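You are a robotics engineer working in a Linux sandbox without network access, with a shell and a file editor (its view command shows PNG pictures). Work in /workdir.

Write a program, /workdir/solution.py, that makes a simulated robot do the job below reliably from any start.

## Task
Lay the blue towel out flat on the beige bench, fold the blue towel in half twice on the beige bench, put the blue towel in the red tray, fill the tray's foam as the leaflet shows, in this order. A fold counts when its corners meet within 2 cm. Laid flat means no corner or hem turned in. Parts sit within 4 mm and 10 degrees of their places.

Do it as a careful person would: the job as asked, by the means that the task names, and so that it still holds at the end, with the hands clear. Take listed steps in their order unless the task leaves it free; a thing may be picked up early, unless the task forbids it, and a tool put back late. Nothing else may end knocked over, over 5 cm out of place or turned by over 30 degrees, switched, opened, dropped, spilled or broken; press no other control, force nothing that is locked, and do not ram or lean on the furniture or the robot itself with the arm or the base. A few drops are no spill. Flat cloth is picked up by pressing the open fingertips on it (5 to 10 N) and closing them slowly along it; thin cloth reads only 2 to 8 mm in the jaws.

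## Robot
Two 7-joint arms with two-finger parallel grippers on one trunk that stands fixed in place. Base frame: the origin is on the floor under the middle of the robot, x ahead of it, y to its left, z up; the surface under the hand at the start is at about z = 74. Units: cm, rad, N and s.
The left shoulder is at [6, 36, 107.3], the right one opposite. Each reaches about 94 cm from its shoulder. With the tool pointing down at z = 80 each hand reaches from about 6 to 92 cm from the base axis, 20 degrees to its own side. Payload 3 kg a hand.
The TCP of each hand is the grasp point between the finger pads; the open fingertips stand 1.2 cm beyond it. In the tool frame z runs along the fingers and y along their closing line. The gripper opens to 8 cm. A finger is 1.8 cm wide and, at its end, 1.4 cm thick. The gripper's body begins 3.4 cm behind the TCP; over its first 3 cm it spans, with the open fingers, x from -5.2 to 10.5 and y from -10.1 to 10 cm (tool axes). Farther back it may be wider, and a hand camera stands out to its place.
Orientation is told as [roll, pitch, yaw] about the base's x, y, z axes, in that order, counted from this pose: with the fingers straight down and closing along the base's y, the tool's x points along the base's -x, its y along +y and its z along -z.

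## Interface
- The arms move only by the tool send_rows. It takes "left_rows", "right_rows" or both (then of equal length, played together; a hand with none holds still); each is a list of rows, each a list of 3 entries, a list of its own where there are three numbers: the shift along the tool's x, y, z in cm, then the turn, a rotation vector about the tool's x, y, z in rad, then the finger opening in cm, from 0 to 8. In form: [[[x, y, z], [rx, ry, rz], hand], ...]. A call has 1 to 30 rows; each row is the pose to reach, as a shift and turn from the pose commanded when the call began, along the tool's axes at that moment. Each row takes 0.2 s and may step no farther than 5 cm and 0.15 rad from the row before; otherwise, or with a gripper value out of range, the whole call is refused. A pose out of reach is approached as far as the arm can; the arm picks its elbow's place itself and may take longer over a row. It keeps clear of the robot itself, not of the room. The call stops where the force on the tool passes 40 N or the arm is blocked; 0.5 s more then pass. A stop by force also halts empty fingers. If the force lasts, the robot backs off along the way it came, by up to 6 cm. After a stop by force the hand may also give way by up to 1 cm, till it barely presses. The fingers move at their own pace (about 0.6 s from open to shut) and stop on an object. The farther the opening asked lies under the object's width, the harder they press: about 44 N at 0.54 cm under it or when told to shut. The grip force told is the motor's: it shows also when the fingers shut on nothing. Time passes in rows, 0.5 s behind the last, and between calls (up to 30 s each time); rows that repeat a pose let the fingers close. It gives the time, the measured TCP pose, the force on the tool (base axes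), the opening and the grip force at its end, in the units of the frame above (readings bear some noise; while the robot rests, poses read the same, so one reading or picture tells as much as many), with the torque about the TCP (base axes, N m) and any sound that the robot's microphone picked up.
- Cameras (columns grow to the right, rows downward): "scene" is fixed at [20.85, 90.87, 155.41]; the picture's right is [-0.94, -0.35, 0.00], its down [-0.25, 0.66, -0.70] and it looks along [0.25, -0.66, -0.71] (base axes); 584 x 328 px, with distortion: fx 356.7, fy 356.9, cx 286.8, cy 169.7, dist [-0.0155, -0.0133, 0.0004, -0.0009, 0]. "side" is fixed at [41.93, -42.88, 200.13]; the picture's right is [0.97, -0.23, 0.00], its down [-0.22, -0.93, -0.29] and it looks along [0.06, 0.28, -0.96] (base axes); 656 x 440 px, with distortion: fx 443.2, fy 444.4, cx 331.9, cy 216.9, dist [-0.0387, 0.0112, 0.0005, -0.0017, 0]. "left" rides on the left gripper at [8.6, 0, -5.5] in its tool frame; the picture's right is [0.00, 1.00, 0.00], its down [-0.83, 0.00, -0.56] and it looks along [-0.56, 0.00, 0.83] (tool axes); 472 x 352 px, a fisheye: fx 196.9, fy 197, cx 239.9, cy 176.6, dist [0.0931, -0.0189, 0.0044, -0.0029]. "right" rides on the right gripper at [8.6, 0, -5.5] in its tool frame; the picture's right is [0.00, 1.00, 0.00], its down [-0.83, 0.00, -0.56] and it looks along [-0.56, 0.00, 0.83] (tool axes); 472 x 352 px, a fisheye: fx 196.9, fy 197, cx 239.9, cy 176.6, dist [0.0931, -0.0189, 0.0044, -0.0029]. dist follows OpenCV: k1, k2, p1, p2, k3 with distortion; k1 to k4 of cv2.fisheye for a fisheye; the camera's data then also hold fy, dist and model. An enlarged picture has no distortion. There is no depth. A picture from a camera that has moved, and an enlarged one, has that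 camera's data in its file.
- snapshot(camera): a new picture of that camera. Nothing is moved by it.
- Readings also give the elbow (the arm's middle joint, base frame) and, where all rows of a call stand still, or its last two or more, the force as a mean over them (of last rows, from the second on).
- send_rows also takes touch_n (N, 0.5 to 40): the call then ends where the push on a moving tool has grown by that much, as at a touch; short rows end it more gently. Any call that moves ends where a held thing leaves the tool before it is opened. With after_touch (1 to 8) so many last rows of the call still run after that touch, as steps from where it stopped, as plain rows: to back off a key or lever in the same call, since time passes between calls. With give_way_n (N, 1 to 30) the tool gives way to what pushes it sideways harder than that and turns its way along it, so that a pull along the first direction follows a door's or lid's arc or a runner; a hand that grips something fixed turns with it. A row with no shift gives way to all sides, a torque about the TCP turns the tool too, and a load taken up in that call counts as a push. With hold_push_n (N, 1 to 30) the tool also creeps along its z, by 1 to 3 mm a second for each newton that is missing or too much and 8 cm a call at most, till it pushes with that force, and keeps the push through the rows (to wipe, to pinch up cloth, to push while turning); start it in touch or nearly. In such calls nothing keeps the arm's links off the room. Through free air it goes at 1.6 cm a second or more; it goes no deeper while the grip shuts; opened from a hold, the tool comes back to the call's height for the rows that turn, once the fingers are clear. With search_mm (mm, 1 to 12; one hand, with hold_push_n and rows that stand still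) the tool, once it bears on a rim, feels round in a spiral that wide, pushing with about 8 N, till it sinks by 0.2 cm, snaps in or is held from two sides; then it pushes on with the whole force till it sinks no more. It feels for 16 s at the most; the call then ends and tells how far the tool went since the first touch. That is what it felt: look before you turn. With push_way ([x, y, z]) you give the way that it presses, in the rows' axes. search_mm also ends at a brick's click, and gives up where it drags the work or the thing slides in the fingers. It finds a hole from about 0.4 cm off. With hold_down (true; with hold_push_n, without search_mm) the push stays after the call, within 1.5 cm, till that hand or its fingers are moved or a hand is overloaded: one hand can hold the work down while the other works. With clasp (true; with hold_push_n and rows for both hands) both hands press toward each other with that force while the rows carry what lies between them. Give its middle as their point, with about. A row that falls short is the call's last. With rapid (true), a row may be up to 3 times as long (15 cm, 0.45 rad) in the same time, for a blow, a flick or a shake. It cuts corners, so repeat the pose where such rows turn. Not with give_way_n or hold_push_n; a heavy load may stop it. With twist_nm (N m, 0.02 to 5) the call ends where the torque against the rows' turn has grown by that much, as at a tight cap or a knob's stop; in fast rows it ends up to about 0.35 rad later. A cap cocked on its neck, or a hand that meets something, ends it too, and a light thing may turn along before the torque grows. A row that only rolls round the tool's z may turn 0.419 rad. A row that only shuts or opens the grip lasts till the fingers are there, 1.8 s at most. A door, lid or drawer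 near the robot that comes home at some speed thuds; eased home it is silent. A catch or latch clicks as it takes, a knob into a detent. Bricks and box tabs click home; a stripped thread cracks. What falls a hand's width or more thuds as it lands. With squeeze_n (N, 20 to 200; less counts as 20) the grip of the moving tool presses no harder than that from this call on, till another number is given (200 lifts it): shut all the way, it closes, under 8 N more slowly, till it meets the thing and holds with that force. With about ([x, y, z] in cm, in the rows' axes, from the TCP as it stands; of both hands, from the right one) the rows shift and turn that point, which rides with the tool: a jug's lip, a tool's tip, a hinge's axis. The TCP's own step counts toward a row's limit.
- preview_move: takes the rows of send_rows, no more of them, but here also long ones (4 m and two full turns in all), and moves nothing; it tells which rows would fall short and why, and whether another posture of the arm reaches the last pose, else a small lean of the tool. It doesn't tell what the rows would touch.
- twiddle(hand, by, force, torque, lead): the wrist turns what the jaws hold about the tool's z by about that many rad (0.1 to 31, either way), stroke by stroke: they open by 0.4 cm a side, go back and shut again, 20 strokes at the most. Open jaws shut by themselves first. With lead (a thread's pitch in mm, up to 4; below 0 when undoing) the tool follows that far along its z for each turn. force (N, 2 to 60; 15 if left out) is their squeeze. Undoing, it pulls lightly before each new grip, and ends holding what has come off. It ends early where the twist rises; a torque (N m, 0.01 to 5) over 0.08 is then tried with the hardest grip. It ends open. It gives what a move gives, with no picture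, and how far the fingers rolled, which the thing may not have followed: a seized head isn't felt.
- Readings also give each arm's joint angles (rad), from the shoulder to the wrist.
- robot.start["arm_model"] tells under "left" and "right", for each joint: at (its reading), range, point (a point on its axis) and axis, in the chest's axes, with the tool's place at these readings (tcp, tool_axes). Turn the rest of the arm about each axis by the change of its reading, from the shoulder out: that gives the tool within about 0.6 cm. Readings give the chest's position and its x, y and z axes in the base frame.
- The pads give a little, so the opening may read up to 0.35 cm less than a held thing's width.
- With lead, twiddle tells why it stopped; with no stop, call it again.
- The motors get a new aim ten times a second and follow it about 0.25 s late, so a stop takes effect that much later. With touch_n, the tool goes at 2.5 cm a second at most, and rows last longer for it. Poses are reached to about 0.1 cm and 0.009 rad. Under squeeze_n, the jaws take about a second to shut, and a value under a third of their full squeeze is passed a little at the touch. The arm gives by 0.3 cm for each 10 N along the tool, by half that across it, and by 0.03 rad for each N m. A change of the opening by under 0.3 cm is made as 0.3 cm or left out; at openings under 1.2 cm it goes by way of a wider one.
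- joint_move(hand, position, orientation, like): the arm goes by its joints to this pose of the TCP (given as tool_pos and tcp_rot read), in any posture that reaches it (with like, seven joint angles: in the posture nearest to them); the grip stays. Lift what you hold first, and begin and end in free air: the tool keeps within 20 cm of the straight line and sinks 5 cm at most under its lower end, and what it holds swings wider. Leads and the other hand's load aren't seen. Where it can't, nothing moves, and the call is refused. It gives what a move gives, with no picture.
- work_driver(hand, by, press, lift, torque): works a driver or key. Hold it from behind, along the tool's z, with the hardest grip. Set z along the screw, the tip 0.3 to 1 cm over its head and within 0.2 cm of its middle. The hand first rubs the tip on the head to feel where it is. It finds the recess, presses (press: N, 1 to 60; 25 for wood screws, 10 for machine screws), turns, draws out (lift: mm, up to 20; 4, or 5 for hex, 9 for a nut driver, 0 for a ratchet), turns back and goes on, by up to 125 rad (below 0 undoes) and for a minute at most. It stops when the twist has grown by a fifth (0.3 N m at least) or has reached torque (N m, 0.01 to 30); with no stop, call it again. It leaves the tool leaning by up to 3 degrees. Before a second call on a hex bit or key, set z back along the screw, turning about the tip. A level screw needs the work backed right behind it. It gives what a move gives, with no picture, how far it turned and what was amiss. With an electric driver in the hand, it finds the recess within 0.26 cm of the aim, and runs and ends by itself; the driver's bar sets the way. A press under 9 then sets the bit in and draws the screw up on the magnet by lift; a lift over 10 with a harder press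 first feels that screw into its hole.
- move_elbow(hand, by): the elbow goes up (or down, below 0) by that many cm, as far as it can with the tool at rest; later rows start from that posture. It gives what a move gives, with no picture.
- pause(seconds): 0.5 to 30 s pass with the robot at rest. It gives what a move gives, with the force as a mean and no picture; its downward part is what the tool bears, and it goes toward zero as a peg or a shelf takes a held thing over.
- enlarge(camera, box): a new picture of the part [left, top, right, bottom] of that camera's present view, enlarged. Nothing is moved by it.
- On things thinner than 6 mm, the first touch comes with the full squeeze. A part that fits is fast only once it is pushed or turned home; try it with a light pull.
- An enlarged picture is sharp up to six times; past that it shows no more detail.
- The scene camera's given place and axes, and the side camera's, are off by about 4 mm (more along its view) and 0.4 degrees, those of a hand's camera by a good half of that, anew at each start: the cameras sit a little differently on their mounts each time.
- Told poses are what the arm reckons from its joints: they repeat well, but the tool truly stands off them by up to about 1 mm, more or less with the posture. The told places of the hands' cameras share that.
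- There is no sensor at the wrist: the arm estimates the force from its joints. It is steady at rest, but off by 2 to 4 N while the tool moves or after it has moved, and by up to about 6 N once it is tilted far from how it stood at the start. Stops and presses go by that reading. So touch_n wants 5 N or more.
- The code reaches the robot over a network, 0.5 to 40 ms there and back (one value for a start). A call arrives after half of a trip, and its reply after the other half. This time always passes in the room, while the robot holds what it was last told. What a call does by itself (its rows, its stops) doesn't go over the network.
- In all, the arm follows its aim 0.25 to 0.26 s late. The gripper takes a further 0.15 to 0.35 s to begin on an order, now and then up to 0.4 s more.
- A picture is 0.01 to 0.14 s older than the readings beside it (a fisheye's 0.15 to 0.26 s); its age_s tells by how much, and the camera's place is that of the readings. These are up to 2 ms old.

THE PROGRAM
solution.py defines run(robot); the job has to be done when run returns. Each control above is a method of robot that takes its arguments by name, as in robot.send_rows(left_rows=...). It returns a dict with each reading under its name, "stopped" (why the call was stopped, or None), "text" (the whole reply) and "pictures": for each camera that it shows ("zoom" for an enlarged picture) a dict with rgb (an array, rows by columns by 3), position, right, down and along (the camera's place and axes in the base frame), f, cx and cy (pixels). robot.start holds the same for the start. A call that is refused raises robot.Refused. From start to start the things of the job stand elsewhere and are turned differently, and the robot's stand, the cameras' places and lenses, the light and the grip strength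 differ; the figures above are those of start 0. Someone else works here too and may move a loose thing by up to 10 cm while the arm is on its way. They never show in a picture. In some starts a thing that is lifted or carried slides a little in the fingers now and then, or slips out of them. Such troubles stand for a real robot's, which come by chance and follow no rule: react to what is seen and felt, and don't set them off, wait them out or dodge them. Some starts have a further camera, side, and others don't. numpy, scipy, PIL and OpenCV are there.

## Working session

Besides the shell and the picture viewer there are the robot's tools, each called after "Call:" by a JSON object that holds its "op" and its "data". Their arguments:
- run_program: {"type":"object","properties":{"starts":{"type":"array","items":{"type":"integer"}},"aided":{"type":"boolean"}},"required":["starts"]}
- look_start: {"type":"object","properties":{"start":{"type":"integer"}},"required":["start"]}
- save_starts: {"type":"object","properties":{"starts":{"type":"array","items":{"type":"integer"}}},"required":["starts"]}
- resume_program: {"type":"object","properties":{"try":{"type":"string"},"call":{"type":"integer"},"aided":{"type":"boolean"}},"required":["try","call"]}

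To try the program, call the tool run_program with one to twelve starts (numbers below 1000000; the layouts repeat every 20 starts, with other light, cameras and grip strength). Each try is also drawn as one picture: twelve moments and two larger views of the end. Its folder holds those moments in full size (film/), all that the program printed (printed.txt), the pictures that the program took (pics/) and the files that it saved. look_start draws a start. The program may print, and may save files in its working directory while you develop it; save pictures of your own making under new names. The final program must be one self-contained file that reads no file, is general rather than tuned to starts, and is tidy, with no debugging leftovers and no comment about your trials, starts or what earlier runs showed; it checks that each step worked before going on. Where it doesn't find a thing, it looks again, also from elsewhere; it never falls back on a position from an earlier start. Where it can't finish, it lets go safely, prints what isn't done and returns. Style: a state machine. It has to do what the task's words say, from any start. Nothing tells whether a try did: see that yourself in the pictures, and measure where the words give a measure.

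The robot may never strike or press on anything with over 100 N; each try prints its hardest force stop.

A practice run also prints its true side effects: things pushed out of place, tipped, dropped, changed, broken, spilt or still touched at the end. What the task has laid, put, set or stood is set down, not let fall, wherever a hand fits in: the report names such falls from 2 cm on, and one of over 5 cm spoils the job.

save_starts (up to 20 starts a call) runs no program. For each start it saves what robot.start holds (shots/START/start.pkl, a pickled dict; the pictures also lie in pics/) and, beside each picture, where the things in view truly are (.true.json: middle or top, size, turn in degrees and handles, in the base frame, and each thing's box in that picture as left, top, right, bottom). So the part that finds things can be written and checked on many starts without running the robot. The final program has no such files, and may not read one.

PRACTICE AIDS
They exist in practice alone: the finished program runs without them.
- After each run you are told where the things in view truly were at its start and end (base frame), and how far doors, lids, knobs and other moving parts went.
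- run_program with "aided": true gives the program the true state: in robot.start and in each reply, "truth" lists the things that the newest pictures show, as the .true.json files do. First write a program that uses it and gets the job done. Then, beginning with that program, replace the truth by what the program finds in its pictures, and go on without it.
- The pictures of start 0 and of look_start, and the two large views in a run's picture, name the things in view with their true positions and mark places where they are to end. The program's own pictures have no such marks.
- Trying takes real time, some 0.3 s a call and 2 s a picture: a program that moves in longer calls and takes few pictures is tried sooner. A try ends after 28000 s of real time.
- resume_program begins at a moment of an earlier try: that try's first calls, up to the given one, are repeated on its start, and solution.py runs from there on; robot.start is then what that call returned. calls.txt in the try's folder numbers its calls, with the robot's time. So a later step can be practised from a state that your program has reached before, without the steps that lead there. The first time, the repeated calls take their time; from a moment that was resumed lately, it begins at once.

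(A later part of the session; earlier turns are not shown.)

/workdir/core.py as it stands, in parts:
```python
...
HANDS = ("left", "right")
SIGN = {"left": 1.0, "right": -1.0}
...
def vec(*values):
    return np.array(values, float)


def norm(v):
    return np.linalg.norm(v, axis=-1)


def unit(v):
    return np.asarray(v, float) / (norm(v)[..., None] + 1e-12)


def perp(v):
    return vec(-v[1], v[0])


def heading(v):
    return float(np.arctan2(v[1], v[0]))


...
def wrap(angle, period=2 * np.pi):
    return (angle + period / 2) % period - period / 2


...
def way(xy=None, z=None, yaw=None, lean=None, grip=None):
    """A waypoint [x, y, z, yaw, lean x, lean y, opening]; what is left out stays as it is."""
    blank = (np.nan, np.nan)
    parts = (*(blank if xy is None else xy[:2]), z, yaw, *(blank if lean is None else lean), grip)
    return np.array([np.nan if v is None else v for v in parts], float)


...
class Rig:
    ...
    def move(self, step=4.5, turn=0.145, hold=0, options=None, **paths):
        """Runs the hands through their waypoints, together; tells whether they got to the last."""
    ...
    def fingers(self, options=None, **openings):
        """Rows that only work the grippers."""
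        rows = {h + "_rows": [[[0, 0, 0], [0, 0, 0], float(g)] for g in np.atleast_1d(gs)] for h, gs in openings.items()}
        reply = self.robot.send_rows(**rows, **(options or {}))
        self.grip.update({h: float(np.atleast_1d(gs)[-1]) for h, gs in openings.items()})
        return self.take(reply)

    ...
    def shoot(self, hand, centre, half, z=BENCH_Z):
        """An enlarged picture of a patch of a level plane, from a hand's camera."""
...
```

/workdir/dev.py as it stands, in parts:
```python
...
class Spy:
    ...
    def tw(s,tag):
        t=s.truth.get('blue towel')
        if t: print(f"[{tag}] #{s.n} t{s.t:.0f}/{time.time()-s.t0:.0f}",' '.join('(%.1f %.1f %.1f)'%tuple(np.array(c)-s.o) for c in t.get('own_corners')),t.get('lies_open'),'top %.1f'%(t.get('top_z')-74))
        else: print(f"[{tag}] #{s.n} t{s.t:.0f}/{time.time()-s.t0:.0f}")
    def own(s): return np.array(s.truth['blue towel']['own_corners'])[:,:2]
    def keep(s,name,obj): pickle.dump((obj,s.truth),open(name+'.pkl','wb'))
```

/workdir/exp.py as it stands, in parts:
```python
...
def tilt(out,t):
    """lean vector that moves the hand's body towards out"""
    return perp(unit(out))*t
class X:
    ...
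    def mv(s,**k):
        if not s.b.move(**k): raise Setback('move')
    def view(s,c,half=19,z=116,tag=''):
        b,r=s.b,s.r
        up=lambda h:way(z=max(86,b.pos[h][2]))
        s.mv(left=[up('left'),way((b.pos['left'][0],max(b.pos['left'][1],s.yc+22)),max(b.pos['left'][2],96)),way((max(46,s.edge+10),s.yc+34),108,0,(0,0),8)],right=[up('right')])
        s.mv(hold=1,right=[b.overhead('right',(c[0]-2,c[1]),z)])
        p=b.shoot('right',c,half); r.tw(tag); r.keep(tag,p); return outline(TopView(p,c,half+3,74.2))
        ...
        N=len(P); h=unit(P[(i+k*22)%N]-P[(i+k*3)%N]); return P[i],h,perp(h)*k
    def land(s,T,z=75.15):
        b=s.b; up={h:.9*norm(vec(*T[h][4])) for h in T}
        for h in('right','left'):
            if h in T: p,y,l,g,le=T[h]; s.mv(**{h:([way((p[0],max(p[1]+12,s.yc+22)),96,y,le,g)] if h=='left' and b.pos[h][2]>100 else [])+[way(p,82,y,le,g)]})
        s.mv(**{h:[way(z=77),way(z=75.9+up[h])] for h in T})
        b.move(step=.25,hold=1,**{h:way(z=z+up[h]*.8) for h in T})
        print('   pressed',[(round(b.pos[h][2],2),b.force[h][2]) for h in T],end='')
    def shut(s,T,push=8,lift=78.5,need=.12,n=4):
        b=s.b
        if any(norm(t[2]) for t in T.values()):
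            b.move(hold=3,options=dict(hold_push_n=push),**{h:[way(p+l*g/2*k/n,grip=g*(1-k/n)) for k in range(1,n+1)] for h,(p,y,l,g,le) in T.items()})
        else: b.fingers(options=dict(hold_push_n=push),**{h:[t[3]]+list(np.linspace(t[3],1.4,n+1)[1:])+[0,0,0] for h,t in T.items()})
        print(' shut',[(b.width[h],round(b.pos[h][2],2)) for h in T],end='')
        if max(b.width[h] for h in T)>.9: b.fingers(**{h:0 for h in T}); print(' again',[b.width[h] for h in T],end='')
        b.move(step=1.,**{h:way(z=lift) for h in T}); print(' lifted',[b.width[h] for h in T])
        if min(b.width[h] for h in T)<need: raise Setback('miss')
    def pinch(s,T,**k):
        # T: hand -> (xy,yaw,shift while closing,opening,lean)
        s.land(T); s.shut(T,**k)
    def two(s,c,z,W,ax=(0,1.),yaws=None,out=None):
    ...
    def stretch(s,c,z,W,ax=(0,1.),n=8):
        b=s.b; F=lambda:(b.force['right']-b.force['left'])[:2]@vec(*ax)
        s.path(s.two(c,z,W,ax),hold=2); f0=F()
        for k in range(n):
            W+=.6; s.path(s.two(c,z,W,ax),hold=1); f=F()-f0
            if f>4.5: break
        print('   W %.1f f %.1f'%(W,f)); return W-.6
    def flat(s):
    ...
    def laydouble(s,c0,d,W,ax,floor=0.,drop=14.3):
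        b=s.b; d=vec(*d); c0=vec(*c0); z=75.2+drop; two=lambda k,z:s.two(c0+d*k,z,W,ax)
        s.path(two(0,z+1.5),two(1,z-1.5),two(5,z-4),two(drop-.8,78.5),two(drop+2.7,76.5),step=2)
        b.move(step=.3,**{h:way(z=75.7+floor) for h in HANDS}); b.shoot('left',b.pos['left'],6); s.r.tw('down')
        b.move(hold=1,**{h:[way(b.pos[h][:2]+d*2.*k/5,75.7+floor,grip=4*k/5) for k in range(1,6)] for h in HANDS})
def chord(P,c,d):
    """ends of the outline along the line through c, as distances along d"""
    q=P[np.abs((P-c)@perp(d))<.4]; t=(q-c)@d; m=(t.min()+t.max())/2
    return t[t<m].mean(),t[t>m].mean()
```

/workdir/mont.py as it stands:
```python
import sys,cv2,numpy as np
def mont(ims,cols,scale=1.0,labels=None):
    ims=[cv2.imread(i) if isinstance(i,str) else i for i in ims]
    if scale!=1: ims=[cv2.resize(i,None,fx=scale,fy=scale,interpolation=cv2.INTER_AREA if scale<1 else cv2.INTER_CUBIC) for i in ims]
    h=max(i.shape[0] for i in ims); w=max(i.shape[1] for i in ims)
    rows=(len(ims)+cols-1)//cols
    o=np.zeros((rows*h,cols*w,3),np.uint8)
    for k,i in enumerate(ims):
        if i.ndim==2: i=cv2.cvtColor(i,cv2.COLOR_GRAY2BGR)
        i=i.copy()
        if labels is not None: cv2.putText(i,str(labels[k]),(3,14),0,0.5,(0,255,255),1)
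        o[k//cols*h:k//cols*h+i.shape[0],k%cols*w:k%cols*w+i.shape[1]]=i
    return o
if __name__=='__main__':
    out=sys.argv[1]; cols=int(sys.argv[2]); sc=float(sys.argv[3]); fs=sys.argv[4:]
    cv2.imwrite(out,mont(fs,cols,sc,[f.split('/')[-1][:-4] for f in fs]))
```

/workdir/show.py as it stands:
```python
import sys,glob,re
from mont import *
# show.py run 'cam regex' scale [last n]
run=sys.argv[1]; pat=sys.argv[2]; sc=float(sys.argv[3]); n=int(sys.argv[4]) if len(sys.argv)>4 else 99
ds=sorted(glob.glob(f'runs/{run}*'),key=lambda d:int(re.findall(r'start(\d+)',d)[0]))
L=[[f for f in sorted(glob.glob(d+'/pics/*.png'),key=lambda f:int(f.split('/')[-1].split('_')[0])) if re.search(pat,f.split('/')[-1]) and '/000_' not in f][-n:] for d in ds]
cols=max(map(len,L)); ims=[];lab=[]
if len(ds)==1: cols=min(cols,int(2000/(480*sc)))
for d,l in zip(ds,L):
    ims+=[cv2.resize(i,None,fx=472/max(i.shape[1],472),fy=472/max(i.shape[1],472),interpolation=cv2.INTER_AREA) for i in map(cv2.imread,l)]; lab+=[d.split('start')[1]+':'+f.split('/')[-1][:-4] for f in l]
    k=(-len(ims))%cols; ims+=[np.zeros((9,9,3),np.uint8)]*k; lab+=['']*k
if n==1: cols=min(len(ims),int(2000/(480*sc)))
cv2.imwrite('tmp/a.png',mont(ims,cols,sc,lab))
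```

```bash
cd /workdir; cat runs/017_start3/log.txt | cut -c1-260; python show.py 017 'scene' 0.9 7
```

```text
(45, 7) left 0.3 0.15: {'left': array([-0.3,  0.7,  0.9,  2. , -0.4,  1. , -2.3]), 'right': array([ 0.6,  0.3,  0.3,  2.3, -0.5,  0.5,  1.3])} W 11 True
(45, 12) left 0.3 0: {'left': array([-0.7,  1. ,  1.3,  2.1, -0.9,  1.2, -2.1]), 'right': array([ 0.7,  0.4,  0.2,  2.1, -0.2,  0.6,  1.1])}   !!28 stopped in row 1 (left hand): the arm was blocked (arm near the other arm)
W 11 False
(50, -7) right 0.3 0.15: {'left': array([-0.2,  0.8,  1.1,  2.1, -1.2,  0.9,  1.7]), 'right': array([ 0.3,  0.6,  0.2,  1.8,  0. ,  1. , -2.7])}   !!42 left hand: row 1 (row 1: the arm would meet the other arm; short by 0.4 cm and 0.0 rad)
W 11 True
(55, -7) left 0.3 0.15: {'left': array([ 0.1,  1.1,  0.9,  1.2, -0.6,  1.4, -2.2]), 'right': array([ 2. ,  1.2, -1.4,  2.3,  1.4,  1. , -0.2])} W 11 True
(65, 5) left 0.3 0.15:   !!62 stopped in row 22 (left hand):  limit at 41 N
W 20 False
  !!63 stopped in row 1 (left hand):  limit at 40 N
  !!64 stopped in row 1 (left hand):  limit at 40 N
(45, 7) right 0.3 0.15:   !!71 left hand: row 1 (row 1: the arm would meet the other arm; short by 0.4 cm and 0.0 rad)
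{'left': array([-1. , -0.4,  1.9,  2.6,  0.8,  0.4,  0.2]), 'right': array([ 1.2,  0.7, -0.6,  1.7,  0.6,  1.2, -2.8])} W 11 True
(55, 0) left 0.15 0.15: {'left': array([-0.3,  1.1,  1.1,  1.6, -0.9,  1.2, -2.1]), 'right': array([ 0.1,  0.4,  0.6,  2.3, -0.7,  0.5,  1.2])}   !!91 stopped in row 1 (left hand): the arm was blocked (arm near the other arm)
W 12 False
(55, 0) left 0.3 0.3: {'left': array([-0.3,  1.4,  1.4,  1.4, -1.2,  1.6, -2.1]), 'right': array([ 0. ,  0.4,  0.7,  2.3, -1.1,  0.5,  1.6])} W 11 True
```

```bash
cd /workdir; python - <<'EOF'
s=open('exp.py').read()
s=s.replace("""        if any(norm(t[2]) for t in T.values()):
            b.move(hold=3,options=dict(hold_push_n=push),**{h:[way(p+l*g/2*k/n,grip=g*(1-k/n)) for k in range(1,n+1)] for h,(p,y,l,g,le) in T.items()})
        else: b.fingers(options=dict(hold_push_n=push),**{h:[t[3]]+list(np.linspace(t[3],1.4,n+1)[1:])+[0,0,0] for h,t in T.items()})
""","""        b.fingers(**{h:list(np.linspace(t[3],1.4,n+1)[1:])+[0,0,0] for h,t in T.items()})
""")
s=s.replace("""    def land(s,T,z=75.15):""","""    def land(s,T,z=75.1):""")
s=s.replace("""b.move(step=.25,hold=1,**{h:way(z=z+up[h]*.8) for h in T})""","""b.move(step=.25,hold=1,**{h:way(z=z+up[h]*.75) for h in T})""")
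s=s.replace("""way(z=77),way(z=75.9+up[h])""","""way(z=77),way(z=75.9+up[h]+(z-75.1))""")
s=s.replace("""    def pinch(s,T,**k):
        # T: hand -> (xy,yaw,shift while closing,opening,lean)
        s.land(T)""","""    def pinch(s,T,z=75.1,**k):
        # T: hand -> (xy,yaw,shift while closing,opening,lean)
        s.land(T,z)""")
s=s.replace("""[way((p[0],max(p[1]+12,s.yc+22)),96,y,le,g)] if h=='left' and b.pos[h][2]>100 else []""","""[way((min(p[0],s.edge+16),max(p[1]+12,s.yc+22)),96,y,le,g)] if h=='left' and b.pos[h][2]>100 else []""")
s+='''
def outward(hand,o):
    return wrap(heading(-o)+SIGN[hand]*np.pi/2)-SIGN[hand]*np.pi/2
def fold1(s,P,dl=0.):
    b,r,edge,two,path=s.b,s.r,s.edge,s.two,s.path; ex,ey,O=vec(1,0),vec(0,1),vec(0,0)
    c=(P.min(0)+P.max(0))/2
    m=[c+ey*k+ex*chord(P,c+ey*k,ex)[1] for k in(-10,8)]; ax=unit(m[1]-m[0]); c=m[0]+perp(ax)*(16.65-dl/2); a0,a1=chord(P,c,ax)
    s.pinch({'left':(c+ax*(a1-1.4),outward('left',ax),O,4.4,(0,0)),'right':(c+ax*(a0+1.4),outward('right',-ax),O,4.4,(0,0))})
    W=a1-a0-2.8; c0=vec(edge+27,s.yc+1)
    path(two(c+ax*(a0+a1)/2,86,W-1,ax),step=2.5); path(two(c0,93,W-1.2,ey,{h:-SIGN[h]*np.pi/2 for h in HANDS})); W=s.stretch(c0,93,W-.8,ey); r.tw('up')
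    s.laydouble(c0,-ex,W,ey,drop=14.5)
    P=s.view(c0-ex*9,z=112,tag='fold1'); print('strip',P.min(0)-r.o[:2],P.max(0)-r.o[:2]); return P
'''
s=s.replace("""way(z=75.7+floor) for h in HANDS}); b.shoot('left',b.pos['left'],6); s.r.tw('down')""","""way(z=75.6+floor) for h in HANDS}); s.r.tw('down'); floor and b.shoot('right',b.pos['right'],6)""").replace("2.*k/5,75.7+floor","2.*k/5,75.7+floor")
open('exp.py','w').write(s)
EOF
cat > solution.py <<'EOF'
import sys
sys.path.insert(0,'/workdir')
from exp import *
VAR=[dict(dl=1.,k='margin',ins=.3),dict(dl=1.,k='margin',ins=-.1),dict(dl=0,k='slide',ins=.3),dict(dl=0,k='obl',a=.75),dict(dl=0,k='drape'),dict(dl=0,k='obl',a=1.57)]
def run(robot):
    try: go(X(robot))
    except Setback as e: print('ABORT',e)
def go(s):
    b,r,edge,two,path=s.b,s.r,s.edge,s.two,s.path; v=VAR[r.no//20%6]; print(v)
    ex,ey,O=vec(1,0),vec(0,1),vec(0,0)
    P=fold1(s,s.flat(),v['dl'])
    c=(P.min(0)+P.max(0))/2; m=[c+ex*k+ey*np.mean(chord(P,c+ex*k,ey)) for k in(-5,5)]; c=(m[0]+m[1])/2
    e=[c+ey*k+ex*chord(P,c+ey*k,ex)[0] for k in(-10,10)]; al=unit(e[1]-e[0]); ax=-perp(al); a0,a1=chord(P,c,ax); E,C=c+ax*a1,c+ax*a0; print('wide',a1-a0)
    A,B='right','left'; yaws={A:outward(A,ax),B:outward(B,-ax)}; TB=(C+ax*1.3,yaws[B],O,4.4,tilt(-ax,.15)); out={A:.3,B:.15}; Z=75.25
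    if v['k']=='drape':
        T={h:(p+al*(chord(P,p,al)[1]-1.4),yaws[h],O,4.4,tilt(ax*k,.15)) for h,p,k in((A,E-ax*1.3,1),(B,C+ax*1.3,-1))}
        s.pinch(T,75.1); W=norm(b.pos['left']-b.pos['right']); y0=s.yc+6; t=lambda y,z:two((c[0]-3,y0-y),z,W,-ex)
        path(t(2,100),t(0,108)); r.tw('hang')
        path(t(0,106),t(1,103),t(7,99),t(19,88),t(19,90),step=2.5); r.keep('half',r.snapshot(camera='left')['pictures']); r.tw('half')
        xf=y0-r.own()[:,1].max(); path(t(xf+14,88.5),t(xf+11,86),t(xf+6.5,79),t(xf+3.4,76.6),step=2); b.shoot('right',b.pos['right'],6); r.tw('down')
        b.move(hold=1,**{h:[way(b.pos[h][:2]+ey*2.*k/5,76.1,grip=4*k/5) for k in range(1,6)] for h in HANDS}); cf=vec(c[0]-3,y0-8)
    else:
        if v['k']=='obl':
            a=v['a']; out[A]=.15; g=5.5 if a<1 else 4.4
            s.pinch({A:(E-ax*(.7 if a<1 else 1.4),yaws[A]-a,O,g,(0,0))},75.15,lift=77)
            s.mv(**{A:way(E-ax*1.,77,yaws[A],tilt(ax,.2))}); b.shoot(A,b.pos[A],6); s.pinch({B:TB},Z,lift=77)
        else:
            le=tilt(ax,.3)
            if v['k']=='slide':
                s.land({A:(E-ax*1.2,yaws[A],O,4.4,le)},75.3); b.move(step=.4,**{A:way(E-ax*2.6)}); s.mv(**{A:way(z=78)}); b.shoot(A,E,5); r.tw('slid')
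            T={A:(E-ax*(v['ins']+.5),yaws[A],O,4.4,le),B:TB}; s.land(T,75.15); b.shoot(A,E,5); s.shut(T)
        W=norm((b.pos['left']-b.pos['right'])[:2]); print('W',W); c=(b.pos['left']+b.pos['right'])[:2]/2; c0=c+ey*7
        path(two(c,86,W-.3,-ax),step=2.5); path(two(c0,93,W-.3,-ex,{A:np.pi,B:0},out)); W=s.stretch(c0,93,W-.3,-ex,n=3); b.shoot(A,b.pos[A],10,84); r.tw('up')
        s.laydouble(c0,-ey,W,-ex,floor=.5,drop=14.5); cf=c0-ey*9
    P=s.view(cf,13,105,tag='fold2')
EOF
```

```text
(no output)
```

Call:
{"op": "run_program", "data": {"starts": [13,33,53,73,93,113], "aided": true}}

```text
start 13: the program ran to its end; ended at 127 s after 61 calls; force stops 1, the hardest at 40 N; side effects: none; picture: runs/018_start13/film.png
truly, at the start (base frame, cm): blue towel middle [61.5, -11.7, 75.9], its own corners [[65.2, -10.1, 74.1], [70.9, -15.6, 75.6], [65.6, -23.0, 75.1], [52.7, -3.4, 74.1]], 31% lying open; beige bench top [59.7, -7.0, 74.0], turned -90.0 degrees; red tray top [63.0, -39.0, 74.4], turned -90.0 degrees; grease tin middle [50.2, 22.5, 75.8], turned 7.0 degrees; oil bottle middle [42.0, 32.1, 78.3], turned -12.0 degrees; threadlock bottle middle [61.6, 21.7, 77.5], turned 20.0 degrees; bit case middle [49.5, 34.5, 76.1], turned -66.0 degrees; earplug case middle [62.0, 33.5, 76.0], turned 24.0 degrees; air coupling middle [41.5, 38.9, 76.1], turned 105.0 degrees; leaflet middle [75.8, 31.4, 88.3], turned -94.0 degrees; red tray middle [56.5, -39.0, 75.5], turned -90.0 degrees
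truly, at the end (base frame, cm): blue towel middle [50.4, -10.3, 74.9], its own corners [[59.9, -3.1, 74.1], [60.3, -4.0, 74.1], [55.6, -2.4, 74.4], [54.1, -0.2, 75.2]], 28% lying open; beige bench top [59.7, -7.0, 74.0], turned -90.0 degrees; red tray top [63.0, -39.0, 74.4], turned -90.0 degrees; grease tin middle [50.2, 22.5, 75.8], turned 7.0 degrees; oil bottle middle [42.0, 32.1, 78.3], turned -12.0 degrees; threadlock bottle middle [61.6, 21.7, 77.5], turned 20.0 degrees; bit case middle [49.5, 34.5, 76.1], turned -66.0 degrees; earplug case middle [62.0, 33.5, 76.0], turned 24.0 degrees; air coupling middle [41.5, 38.9, 76.1], turned 105.0 degrees; red tray middle [56.5, -39.0, 75.5], turned -90.0 degrees; leaflet middle [75.8, 31.4, 88.3], turned -94.0 degrees

start 33: the program ran to its end; ended at 128 s after 59 calls; force stops 0; side effects: none; picture: runs/018_start33/film.png
truly, at the start (base frame, cm): blue towel middle [61.5, -11.7, 75.9], its own corners [[65.2, -10.1, 74.1], [70.9, -15.6, 75.6], [65.6, -23.0, 75.1], [52.7, -3.4, 74.1]], 31% lying open; beige bench top [59.7, -7.0, 74.0], turned -90.0 degrees; red tray top [63.0, -39.0, 74.4], turned -90.0 degrees; grease tin middle [50.2, 22.5, 75.8], turned 7.0 degrees; oil bottle middle [42.0, 32.1, 78.3], turned -12.0 degrees; threadlock bottle middle [61.6, 21.7, 77.5], turned 20.0 degrees; bit case middle [49.5, 34.5, 76.1], turned -66.0 degrees; earplug case middle [62.0, 33.5, 76.0], turned 24.0 degrees; air coupling middle [41.5, 38.9, 76.1], turned 105.0 degrees; leaflet middle [75.8, 31.4, 88.3], turned -94.0 degrees; red tray middle [56.5, -39.0, 75.5], turned -90.0 degrees
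truly, at the end (base frame, cm): blue towel middle [49.6, -9.2, 75.0], its own corners [[59.9, -2.7, 74.1], [59.9, -4.0, 74.1], [48.6, -8.1, 74.1], [50.2, -0.9, 74.9]], 30% lying open; beige bench top [59.7, -7.0, 74.0], turned -90.0 degrees; red tray top [63.0, -39.0, 74.4], turned -90.0 degrees; grease tin middle [50.2, 22.5, 75.8], turned 7.0 degrees; oil bottle middle [42.0, 32.1, 78.3], turned -12.0 degrees; threadlock bottle middle [61.6, 21.7, 77.5], turned 20.0 degrees; bit case middle [49.5, 34.5, 76.1], turned -66.0 degrees; earplug case middle [62.0, 33.5, 76.0], turned 24.0 degrees; air coupling middle [41.5, 38.9, 76.1], turned 105.0 degrees; leaflet middle [75.8, 31.4, 88.3], turned -94.0 degrees; red tray middle [56.5, -39.0, 75.5], turned -90.0 degrees

start 53: the program ran to its end; ended at 139 s after 67 calls; force stops 0; side effects: none; picture: runs/018_start53/film.png
truly, at the start (base frame, cm): blue towel middle [61.5, -11.7, 75.9], its own corners [[65.2, -10.1, 74.1], [70.9, -15.6, 75.6], [65.6, -23.0, 75.1], [52.7, -3.4, 74.1]], 31% lying open; beige bench top [59.7, -7.0, 74.0], turned -90.0 degrees; red tray top [63.0, -39.0, 74.4], turned -90.0 degrees; grease tin middle [50.2, 22.5, 75.8], turned 7.0 degrees; oil bottle middle [42.0, 32.1, 78.3], turned -12.0 degrees; threadlock bottle middle [61.6, 21.7, 77.5], turned 20.0 degrees; bit case middle [49.5, 34.5, 76.1], turned -66.0 degrees; earplug case middle [62.0, 33.5, 76.0], turned 24.0 degrees; air coupling middle [41.5, 38.9, 76.1], turned 105.0 degrees; leaflet middle [75.8, 31.4, 88.3], turned -94.0 degrees; red tray middle [56.5, -39.0, 75.5], turned -90.0 degrees
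truly, at the end (base frame, cm): blue towel middle [49.0, -10.4, 75.2], its own corners [[58.7, -1.2, 74.7], [61.0, -4.9, 74.5], [50.1, -6.6, 74.1], [44.9, -0.2, 75.8]], 32% lying open; beige bench top [59.7, -7.0, 74.0], turned -90.0 degrees; red tray top [63.0, -39.0, 74.4], turned -90.0 degrees; grease tin middle [50.2, 22.5, 75.8], turned 7.0 degrees; oil bottle middle [42.0, 32.1, 78.3], turned -12.0 degrees; threadlock bottle middle [61.6, 21.7, 77.5], turned 20.0 degrees; bit case middle [49.5, 34.5, 76.1], turned -66.0 degrees; earplug case middle [62.0, 33.5, 76.0], turned 24.0 degrees; air coupling middle [41.5, 38.9, 76.1], turned 105.0 degrees; red tray middle [56.5, -39.0, 75.5], turned -90.0 degrees; leaflet middle [75.8, 31.4, 88.3], turned -94.0 degrees

start 73: the program ran to its end; ended at 109 s after 53 calls; force stops 1, the hardest at 40 N; side effects: shift towel is still touched; picture: runs/018_start73/film.png
truly, at the start (base frame, cm): blue towel middle [61.5, -11.7, 75.9], its own corners [[65.2, -10.1, 74.1], [70.9, -15.6, 75.6], [65.6, -23.0, 75.1], [52.7, -3.4, 74.1]], 31% lying open; beige bench top [59.7, -7.0, 74.0], turned -90.0 degrees; red tray top [63.0, -39.0, 74.4], turned -90.0 degrees; grease tin middle [50.2, 22.5, 75.8], turned 7.0 degrees; oil bottle middle [42.0, 32.1, 78.3], turned -12.0 degrees; threadlock bottle middle [61.6, 21.7, 77.5], turned 20.0 degrees; bit case middle [49.5, 34.5, 76.1], turned -66.0 degrees; earplug case middle [62.0, 33.5, 76.0], turned 24.0 degrees; air coupling middle [41.5, 38.9, 76.1], turned 105.0 degrees; leaflet middle [75.8, 31.4, 88.3], turned -94.0 degrees; red tray middle [56.5, -39.0, 75.5], turned -90.0 degrees
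truly, at the end (base frame, cm): blue towel middle [52.9, -7.2, 74.4], its own corners [[61.8, 6.8, 74.4], [62.7, -21.7, 74.1], [58.9, -23.7, 74.1], [58.8, 8.6, 75.2]], 49% lying open; beige bench top [59.7, -7.0, 74.0], turned -90.0 degrees; red tray top [63.0, -39.0, 74.4], turned -90.0 degrees; grease tin middle [50.2, 22.5, 75.8], turned 7.0 degrees; oil bottle middle [42.0, 32.1, 78.3], turned -12.0 degrees; threadlock bottle middle [61.6, 21.7, 77.5], turned 20.0 degrees; bit case middle [49.5, 34.5, 76.1], turned -66.0 degrees; earplug case middle [62.0, 33.5, 76.0], turned 24.0 degrees; air coupling middle [41.5, 38.9, 76.1], turned 105.0 degrees; red tray middle [56.5, -39.0, 75.5], turned -90.0 degrees; leaflet middle [75.8, 31.4, 88.3], turned -94.0 degrees

start 93: the program ran to its end; ended at 106 s after 47 calls; force stops 0; side effects: shift towel is still touched; picture: runs/018_start93/film.png
truly, at the start (base frame, cm): blue towel middle [61.5, -11.7, 75.9], its own corners [[65.2, -10.1, 74.1], [70.9, -15.6, 75.6], [65.6, -23.0, 75.1], [52.7, -3.4, 74.1]], 31% lying open; beige bench top [59.7, -7.0, 74.0], turned -90.0 degrees; red tray top [63.0, -39.0, 74.4], turned -90.0 degrees; grease tin middle [50.2, 22.5, 75.8], turned 7.0 degrees; oil bottle middle [42.0, 32.1, 78.3], turned -12.0 degrees; threadlock bottle middle [61.6, 21.7, 77.5], turned 20.0 degrees; bit case middle [49.5, 34.5, 76.1], turned -66.0 degrees; earplug case middle [62.0, 33.5, 76.0], turned 24.0 degrees; air coupling middle [41.5, 38.9, 76.1], turned 105.0 degrees; leaflet middle [75.8, 31.4, 88.3], turned -94.0 degrees; red tray middle [56.5, -39.0, 75.5], turned -90.0 degrees
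truly, at the end (base frame, cm): blue towel middle [44.3, -4.8, 84.9], its own corners [[56.8, -7.5, 100.2], [55.3, 0.2, 74.1], [43.7, 0.2, 74.1], [42.5, -2.2, 84.0]], 17% lying open; beige bench top [59.7, -7.0, 74.0], turned -90.0 degrees; red tray top [63.0, -39.0, 74.4], turned -90.0 degrees; grease tin middle [50.2, 22.5, 75.8], turned 7.0 degrees; oil bottle middle [42.0, 32.1, 78.3], turned -12.0 degrees; threadlock bottle middle [61.6, 21.7, 77.5], turned 20.0 degrees; bit case middle [49.5, 34.5, 76.1], turned -66.0 degrees; earplug case middle [62.0, 33.5, 76.0], turned 24.0 degrees; air coupling middle [41.5, 38.9, 76.1], turned 105.0 degrees; red tray middle [56.5, -39.0, 75.5], turned -90.0 degrees

start 113: the program ran to its end; ended at 117 s after 53 calls; force stops 0; side effects: shift towel is still touched; picture: runs/018_start113/film.png
truly, at the start (base frame, cm): blue towel middle [61.5, -11.6, 75.9], its own corners [[65.2, -10.1, 74.1], [70.9, -15.6, 75.6], [65.6, -23.0, 75.1], [52.7, -3.4, 74.1]], 31% lying open; beige bench top [59.7, -7.0, 74.0], turned -90.0 degrees; red tray top [63.0, -39.0, 74.4], turned -90.0 degrees; grease tin middle [50.2, 22.5, 75.8], turned 7.0 degrees; oil bottle middle [42.0, 32.1, 78.3], turned -12.0 degrees; threadlock bottle middle [61.6, 21.7, 77.5], turned 20.0 degrees; bit case middle [49.5, 34.5, 76.1], turned -66.0 degrees; earplug case middle [62.0, 33.6, 76.0], turned 24.0 degrees; air coupling middle [41.5, 38.9, 76.1], turned 105.0 degrees; red tray middle [56.5, -39.0, 75.5], turned -90.0 degrees; leaflet middle [75.8, 31.4, 88.3], turned -94.0 degrees
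truly, at the end (base frame, cm): blue towel middle [54.8, -7.7, 74.7], its own corners [[63.4, 1.7, 74.1], [66.7, -19.7, 74.1], [60.0, -24.6, 74.4], [59.6, 8.6, 75.6]], 48% lying open; beige bench top [59.7, -7.0, 74.0], turned -90.0 degrees; red tray top [63.0, -39.0, 74.4], turned -90.0 degrees; grease tin middle [50.2, 22.5, 75.8], turned 7.0 degrees; oil bottle middle [42.0, 32.1, 78.3], turned -12.0 degrees; threadlock bottle middle [61.6, 21.7, 77.5], turned 20.0 degrees; bit case middle [49.5, 34.5, 76.1], turned -66.0 degrees; earplug case middle [62.0, 33.6, 76.0], turned 24.0 degrees; air coupling middle [41.5, 38.9, 76.1], turned 105.0 degrees; red tray middle [56.5, -39.0, 75.5], turned -90.0 degrees; leaflet middle [75.8, 31.4, 88.3], turned -94.0 degrees
```

```bash
cd /workdir; for n in 13 33 53 73 93 113; do echo == $n; grep -v '^\[heap' runs/018_start$n/log.txt | tail -n +2 | cut -c1-200; done; python show.py 018 'zoom' 0.55 7
```

```text
== 13
   pressed [(75.34, 6.6), (75.39, 7.5)] shut [(0.24, 75.33), (0.34, 75.4)] lifted [0.24, 0.34]
   W 27.6 f 9.0
  !!18 stopped in row 3 (right hand):  limit at 40 N
[flat] #21 t51/194 (34.8 37.1 1.0) (36.2 3.8 0.1) (3.6 3.7 1.1) (5.5 36.1 0.1) 0.96 top 2.0
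   pressed [(75.38, 5.5), (75.39, 18.5)] shut [(0.86, 75.39), (0.41, 75.4)] lifted [0.84, 0.22]
   W 31.9 f 8.6
[up] #35 t78/304 (28.6 36.7 2.9) (27.9 3.2 2.6) (26.1 2.9 2.6) (25.6 35.4 3.3) 0.09 top 18.7
[down] #37 t83/330 (24.8 36.6 0.9) (24.8 3.2 0.6) (24.9 2.9 0.4) (24.5 35.7 0.5) 0.5 top 1.6
[fold1] #41 t92/356 (24.6 37.0 0.8) (24.0 3.2 0.5) (24.2 2.9 0.3) (24.4 36.0 0.5) 0.5 top 1.3
strip [7.5 3. ] [24.7 37.5]
wide 16.566079044363114
   pressed [(75.69, 9.3), (75.48, 7.7)] shut [(0.24, 75.69), (0.26, 75.5)] lifted [0.24, 0.26]
W 14.620167577698968
   W 15.5 f 13.1
[up] #54 t112/447 (23.9 28.2 2.3) (24.1 26.0 2.6) (20.2 26.8 0.1) (18.3 30.8 0.4) 0.1 top 19.2
[down] #56 t117/476 (24.3 24.9 0.1) (24.3 23.6 0.1) (19.9 25.0 0.1) (18.4 27.9 1.2) 0.27 top 2.9
[fold2] #61 t127/505 (23.9 24.4 0.1) (24.3 23.5 0.1) (19.6 25.1 0.4) (18.1 27.3 1.2) 0.28 top 2.9
== 33
   pressed [(75.4, 6.1), (75.38, 6.2)] shut [(0.4, 75.37), (0.25, 75.36)] lifted [0.29, 0.25]
   W 28.2 f 7.5
[flat] #22 t50/193 (36.3 37.0 0.1) (36.3 3.3 0.1) (3.1 3.6 0.4) (4.9 33.3 0.4) 0.97 top 1.6
   pressed [(75.39, 8.5), (75.39, 6.8)] shut [(0.42, 75.4), (0.42, 75.39)] lifted [0.23, 0.25]
   W 30.0 f 4.6
[up] #33 t74/297 (27.6 37.8 4.8) (27.3 4.2 2.5) (26.2 3.1 2.7) (27.2 33.0 4.8) 0.1 top 19.3
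[down] #35 t79/327 (22.8 37.7 0.9) (24.9 4.1 0.2) (24.2 3.0 0.4) (20.6 32.8 1.3) 0.46 top 2.6
[fold1] #39 t88/353 (22.6 37.8 1.3) (24.8 4.3 0.2) (24.2 3.2 0.5) (20.8 32.8 1.3) 0.48 top 2.0
strip [7.9 3.3] [24.6  38.06]
wide 16.10798421196025
   pressed [(75.63, 7.9), (75.55, 7.4)] shut [(0.53, 75.59), (0.63, 75.55)] lifted [0.23, 0.21]
W 14.37356253682434
   W 15.3 f 14.9
[up] #52 t113/469 (23.3 28.4 2.4) (23.1 26.8 2.6) (12.8 19.7 0.6) (14.1 29.1 1.2) 0.13 top 19.2
[down] #54 t118/497 (23.9 25.0 0.1) (23.9 23.5 0.1) (12.8 19.4 0.1) (14.2 26.6 0.9) 0.28 top 5.1
[fold2] #59 t128/528 (23.9 24.8 0.1) (23.9 23.5 0.1) (12.6 19.4 0.1) (14.2 26.6 0.9) 0.3 top 4.4
== 53
   pressed [(75.37, 5.8), (75.41, 6.8)]  !!8 stopped in row 3 (right hand): the held thing left the tool
 shut [(1.91, 75.41), (1.91, 75.46)] again [0.28, 0.21] lifted [0.28, 0.21]
   W 27.6 f 8.1
[flat] #22 t57/210 (33.6 37.6 1.1) (35.1 5.1 0.1) (4.5 2.8 0.1) (5.3 35.8 0.1) 0.94 top 2.7
   pressed [(75.44, 7.8), (75.43, 11.4)] shut [(0.25, 75.43), (0.35, 75.43)] lifted [0.25, 0.25]
   W 31.3 f 5.2
[up] #35 t82/316 (27.6 37.5 3.0) (26.1 4.4 1.1) (26.8 2.7 4.4) (27.4 35.3 3.6) 0.07 top 19.3
[down] #37 t87/339 (24.6 37.3 1.2) (26.8 4.2 0.1) (22.6 2.5 0.1) (20.8 35.0 0.8) 0.51 top 1.9
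[fold1] #41 t96/362 (24.1 37.5 1.6) (26.2 4.2 0.1) (22.4 2.6 0.1) (20.9 35.0 0.7) 0.53 top 1.9
strip [7.4 2.5] [25.79 37.83]
wide 16.808262560698076
   pressed [(75.67, 3.6)][slid] #47 t105/393 (24.3 37.4 1.3) (26.2 4.5 0.1) (22.5 2.7 0.1) (20.9 35.0 0.7) 0.51 top 1.8
   pressed [(75.6, 7.1), (75.55, 5.1)] shut [(0.23, 75.62), (0.85, 75.55)] lifted [0.23, 0.76]
W 14.843032035268262
   W 15.7 f 7.0
[up] #60 t124/482 (22.2 27.6 0.9) (24.2 27.5 4.1) (14.0 20.8 0.2) (14.0 29.5 1.3) 0.12 top 19.2
[down] #62 t128/507 (22.6 26.5 0.7) (25.1 22.6 0.5) (14.1 20.9 0.1) (8.8 27.5 1.8) 0.31 top 6.0
[fold2] #67 t139/535 (22.8 26.3 0.7) (25.0 22.6 0.5) (14.1 20.9 0.1) (8.9 27.3 1.8) 0.32 top 6.0
== 73
   pressed [(75.35, 5.6), (75.36, 7.0)] shut [(0.24, 75.36), (0.28, 75.39)] lifted [0.24, 0.28]
   W 27.6 f 5.6
[flat] #21 t50/203 (36.0 37.1 0.2) (36.1 3.4 0.1) (3.0 4.2 0.7) (5.3 35.9 0.1) 0.97 top 1.7
   pressed [(75.39, 8.8), (75.38, 10.4)]  !!26 stopped in row 5 (right hand):  limit at 40 N
 shut [(0.29, 75.44), (0.3, 75.44)] lifted [0.29, 0.3]
   W 31.7 f 11.0
[up] #34 t73/295 (27.9 36.9 3.0) (26.6 3.5 2.8) (26.4 3.5 2.8) (27.5 36.2 3.5) 0.05 top 19.3
[down] #36 t77/322 (24.3 36.7 1.4) (24.8 3.3 0.2) (24.2 3.6 0.1) (23.9 36.4 0.9) 0.47 top 1.9
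[fold1] #40 t86/348 (24.1 37.1 1.2) (24.6 3.5 0.2) (24.1 3.6 0.1) (23.9 36.4 0.8) 0.5 top 1.3
strip [8.1 3.1] [25.  37.4]
wide 16.699999999999175
   pressed [(75.45, 7.5)] shut [(0.18, 75.45)] lifted [0.18]
   pressed [(75.43, 8.5)]  !!51 stopped in row 4 (left hand): the held thing left the tool
 shut [(1.42, 75.44)] again [0.0] lifted [0.0]
ABORT miss
== 93
   pressed [(75.34, 5.2), (75.39, 8.3)] shut [(0.24, 75.34), (0.29, 75.42)] lifted [0.24, 0.26]
   W 27.6 f 10.3
[flat] #21 t48/177 (36.3 37.0 0.2) (36.1 3.6 0.1) (2.8 4.3 0.6) (5.6 36.3 0.1) 0.97 top 1.7
   pressed [(75.4, 5.9), (75.43, 9.2)] shut [(0.4, 75.39), (0.24, 75.44)] lifted [0.24, 0.24]
   W 31.1 f 4.7
[up] #33 t73/280 (27.8 37.0 2.8) (27.4 3.7 2.4) (26.8 3.7 2.6) (27.4 36.3 3.4) 0.06 top 19.3
[down] #35 t78/308 (24.6 36.8 1.2) (24.8 3.5 0.2) (23.9 3.3 0.1) (24.3 36.6 0.8) 0.47 top 2.0
[fold1] #39 t87/331 (24.4 36.8 1.2) (24.5 3.4 0.3) (23.9 3.3 0.1) (24.2 36.5 0.9) 0.49 top 1.2
strip [7.6 2.9] [24.6  37.13]
wide 16.799535871025583
   pressed [(75.6, 7.3), (75.46, 5.6)] shut [(0.2, 75.61), (0.22, 75.51)] lifted [0.2, 0.22]
[hang] #46 t104/397 (20.9 25.0 33.8) (19.8 26.9 2.6) (8.6 27.8 0.1) (6.1 29.9 17.0) 0.12 top 34.3
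  !!47 left hand: row 5 (row 5: the arm would meet the other arm; short by 1.5 cm and 0.0 rad)
ABORT move
== 113
   pressed [(75.39, 5.2), (75.44, 6.7)] shut [(0.42, 75.4), (0.27, 75.45)] lifted [0.24, 0.27]
   W 27.6 f 6.0
[flat] #21 t54/206 (33.5 36.3 0.6) (36.0 3.3 0.1) (3.8 3.5 0.4) (4.9 36.0 0.2) 0.93 top 2.8
   pressed [(75.39, 8.6), (75.45, 11.6)] shut [(0.33, 75.43), (0.45, 75.44)] lifted [0.3, 0.24]
   W 31.3 f 8.6
[up] #35 t81/320 (27.8 36.5 2.9) (27.3 3.4 2.3) (26.5 3.1 2.8) (27.4 36.3 3.5) 0.06 top 19.2
[down] #37 t86/345 (24.5 36.4 1.5) (24.8 3.1 0.2) (23.9 3.0 0.1) (23.9 36.3 1.0) 0.48 top 2.0
[fold1] #41 t95/369 (24.5 36.4 1.5) (24.5 3.1 0.3) (23.9 3.0 0.2) (24.0 36.3 1.0) 0.5 top 1.5
strip [7.8  2.61] [24.6  37.09]
wide 16.699978791939188
   pressed [(75.51, 6.8)] shut [(0.24, 75.53)] lifted [0.24]
   pressed [(75.37, 1.1)] shut [(0.0, 75.37)] lifted [0.0]
ABORT miss
```

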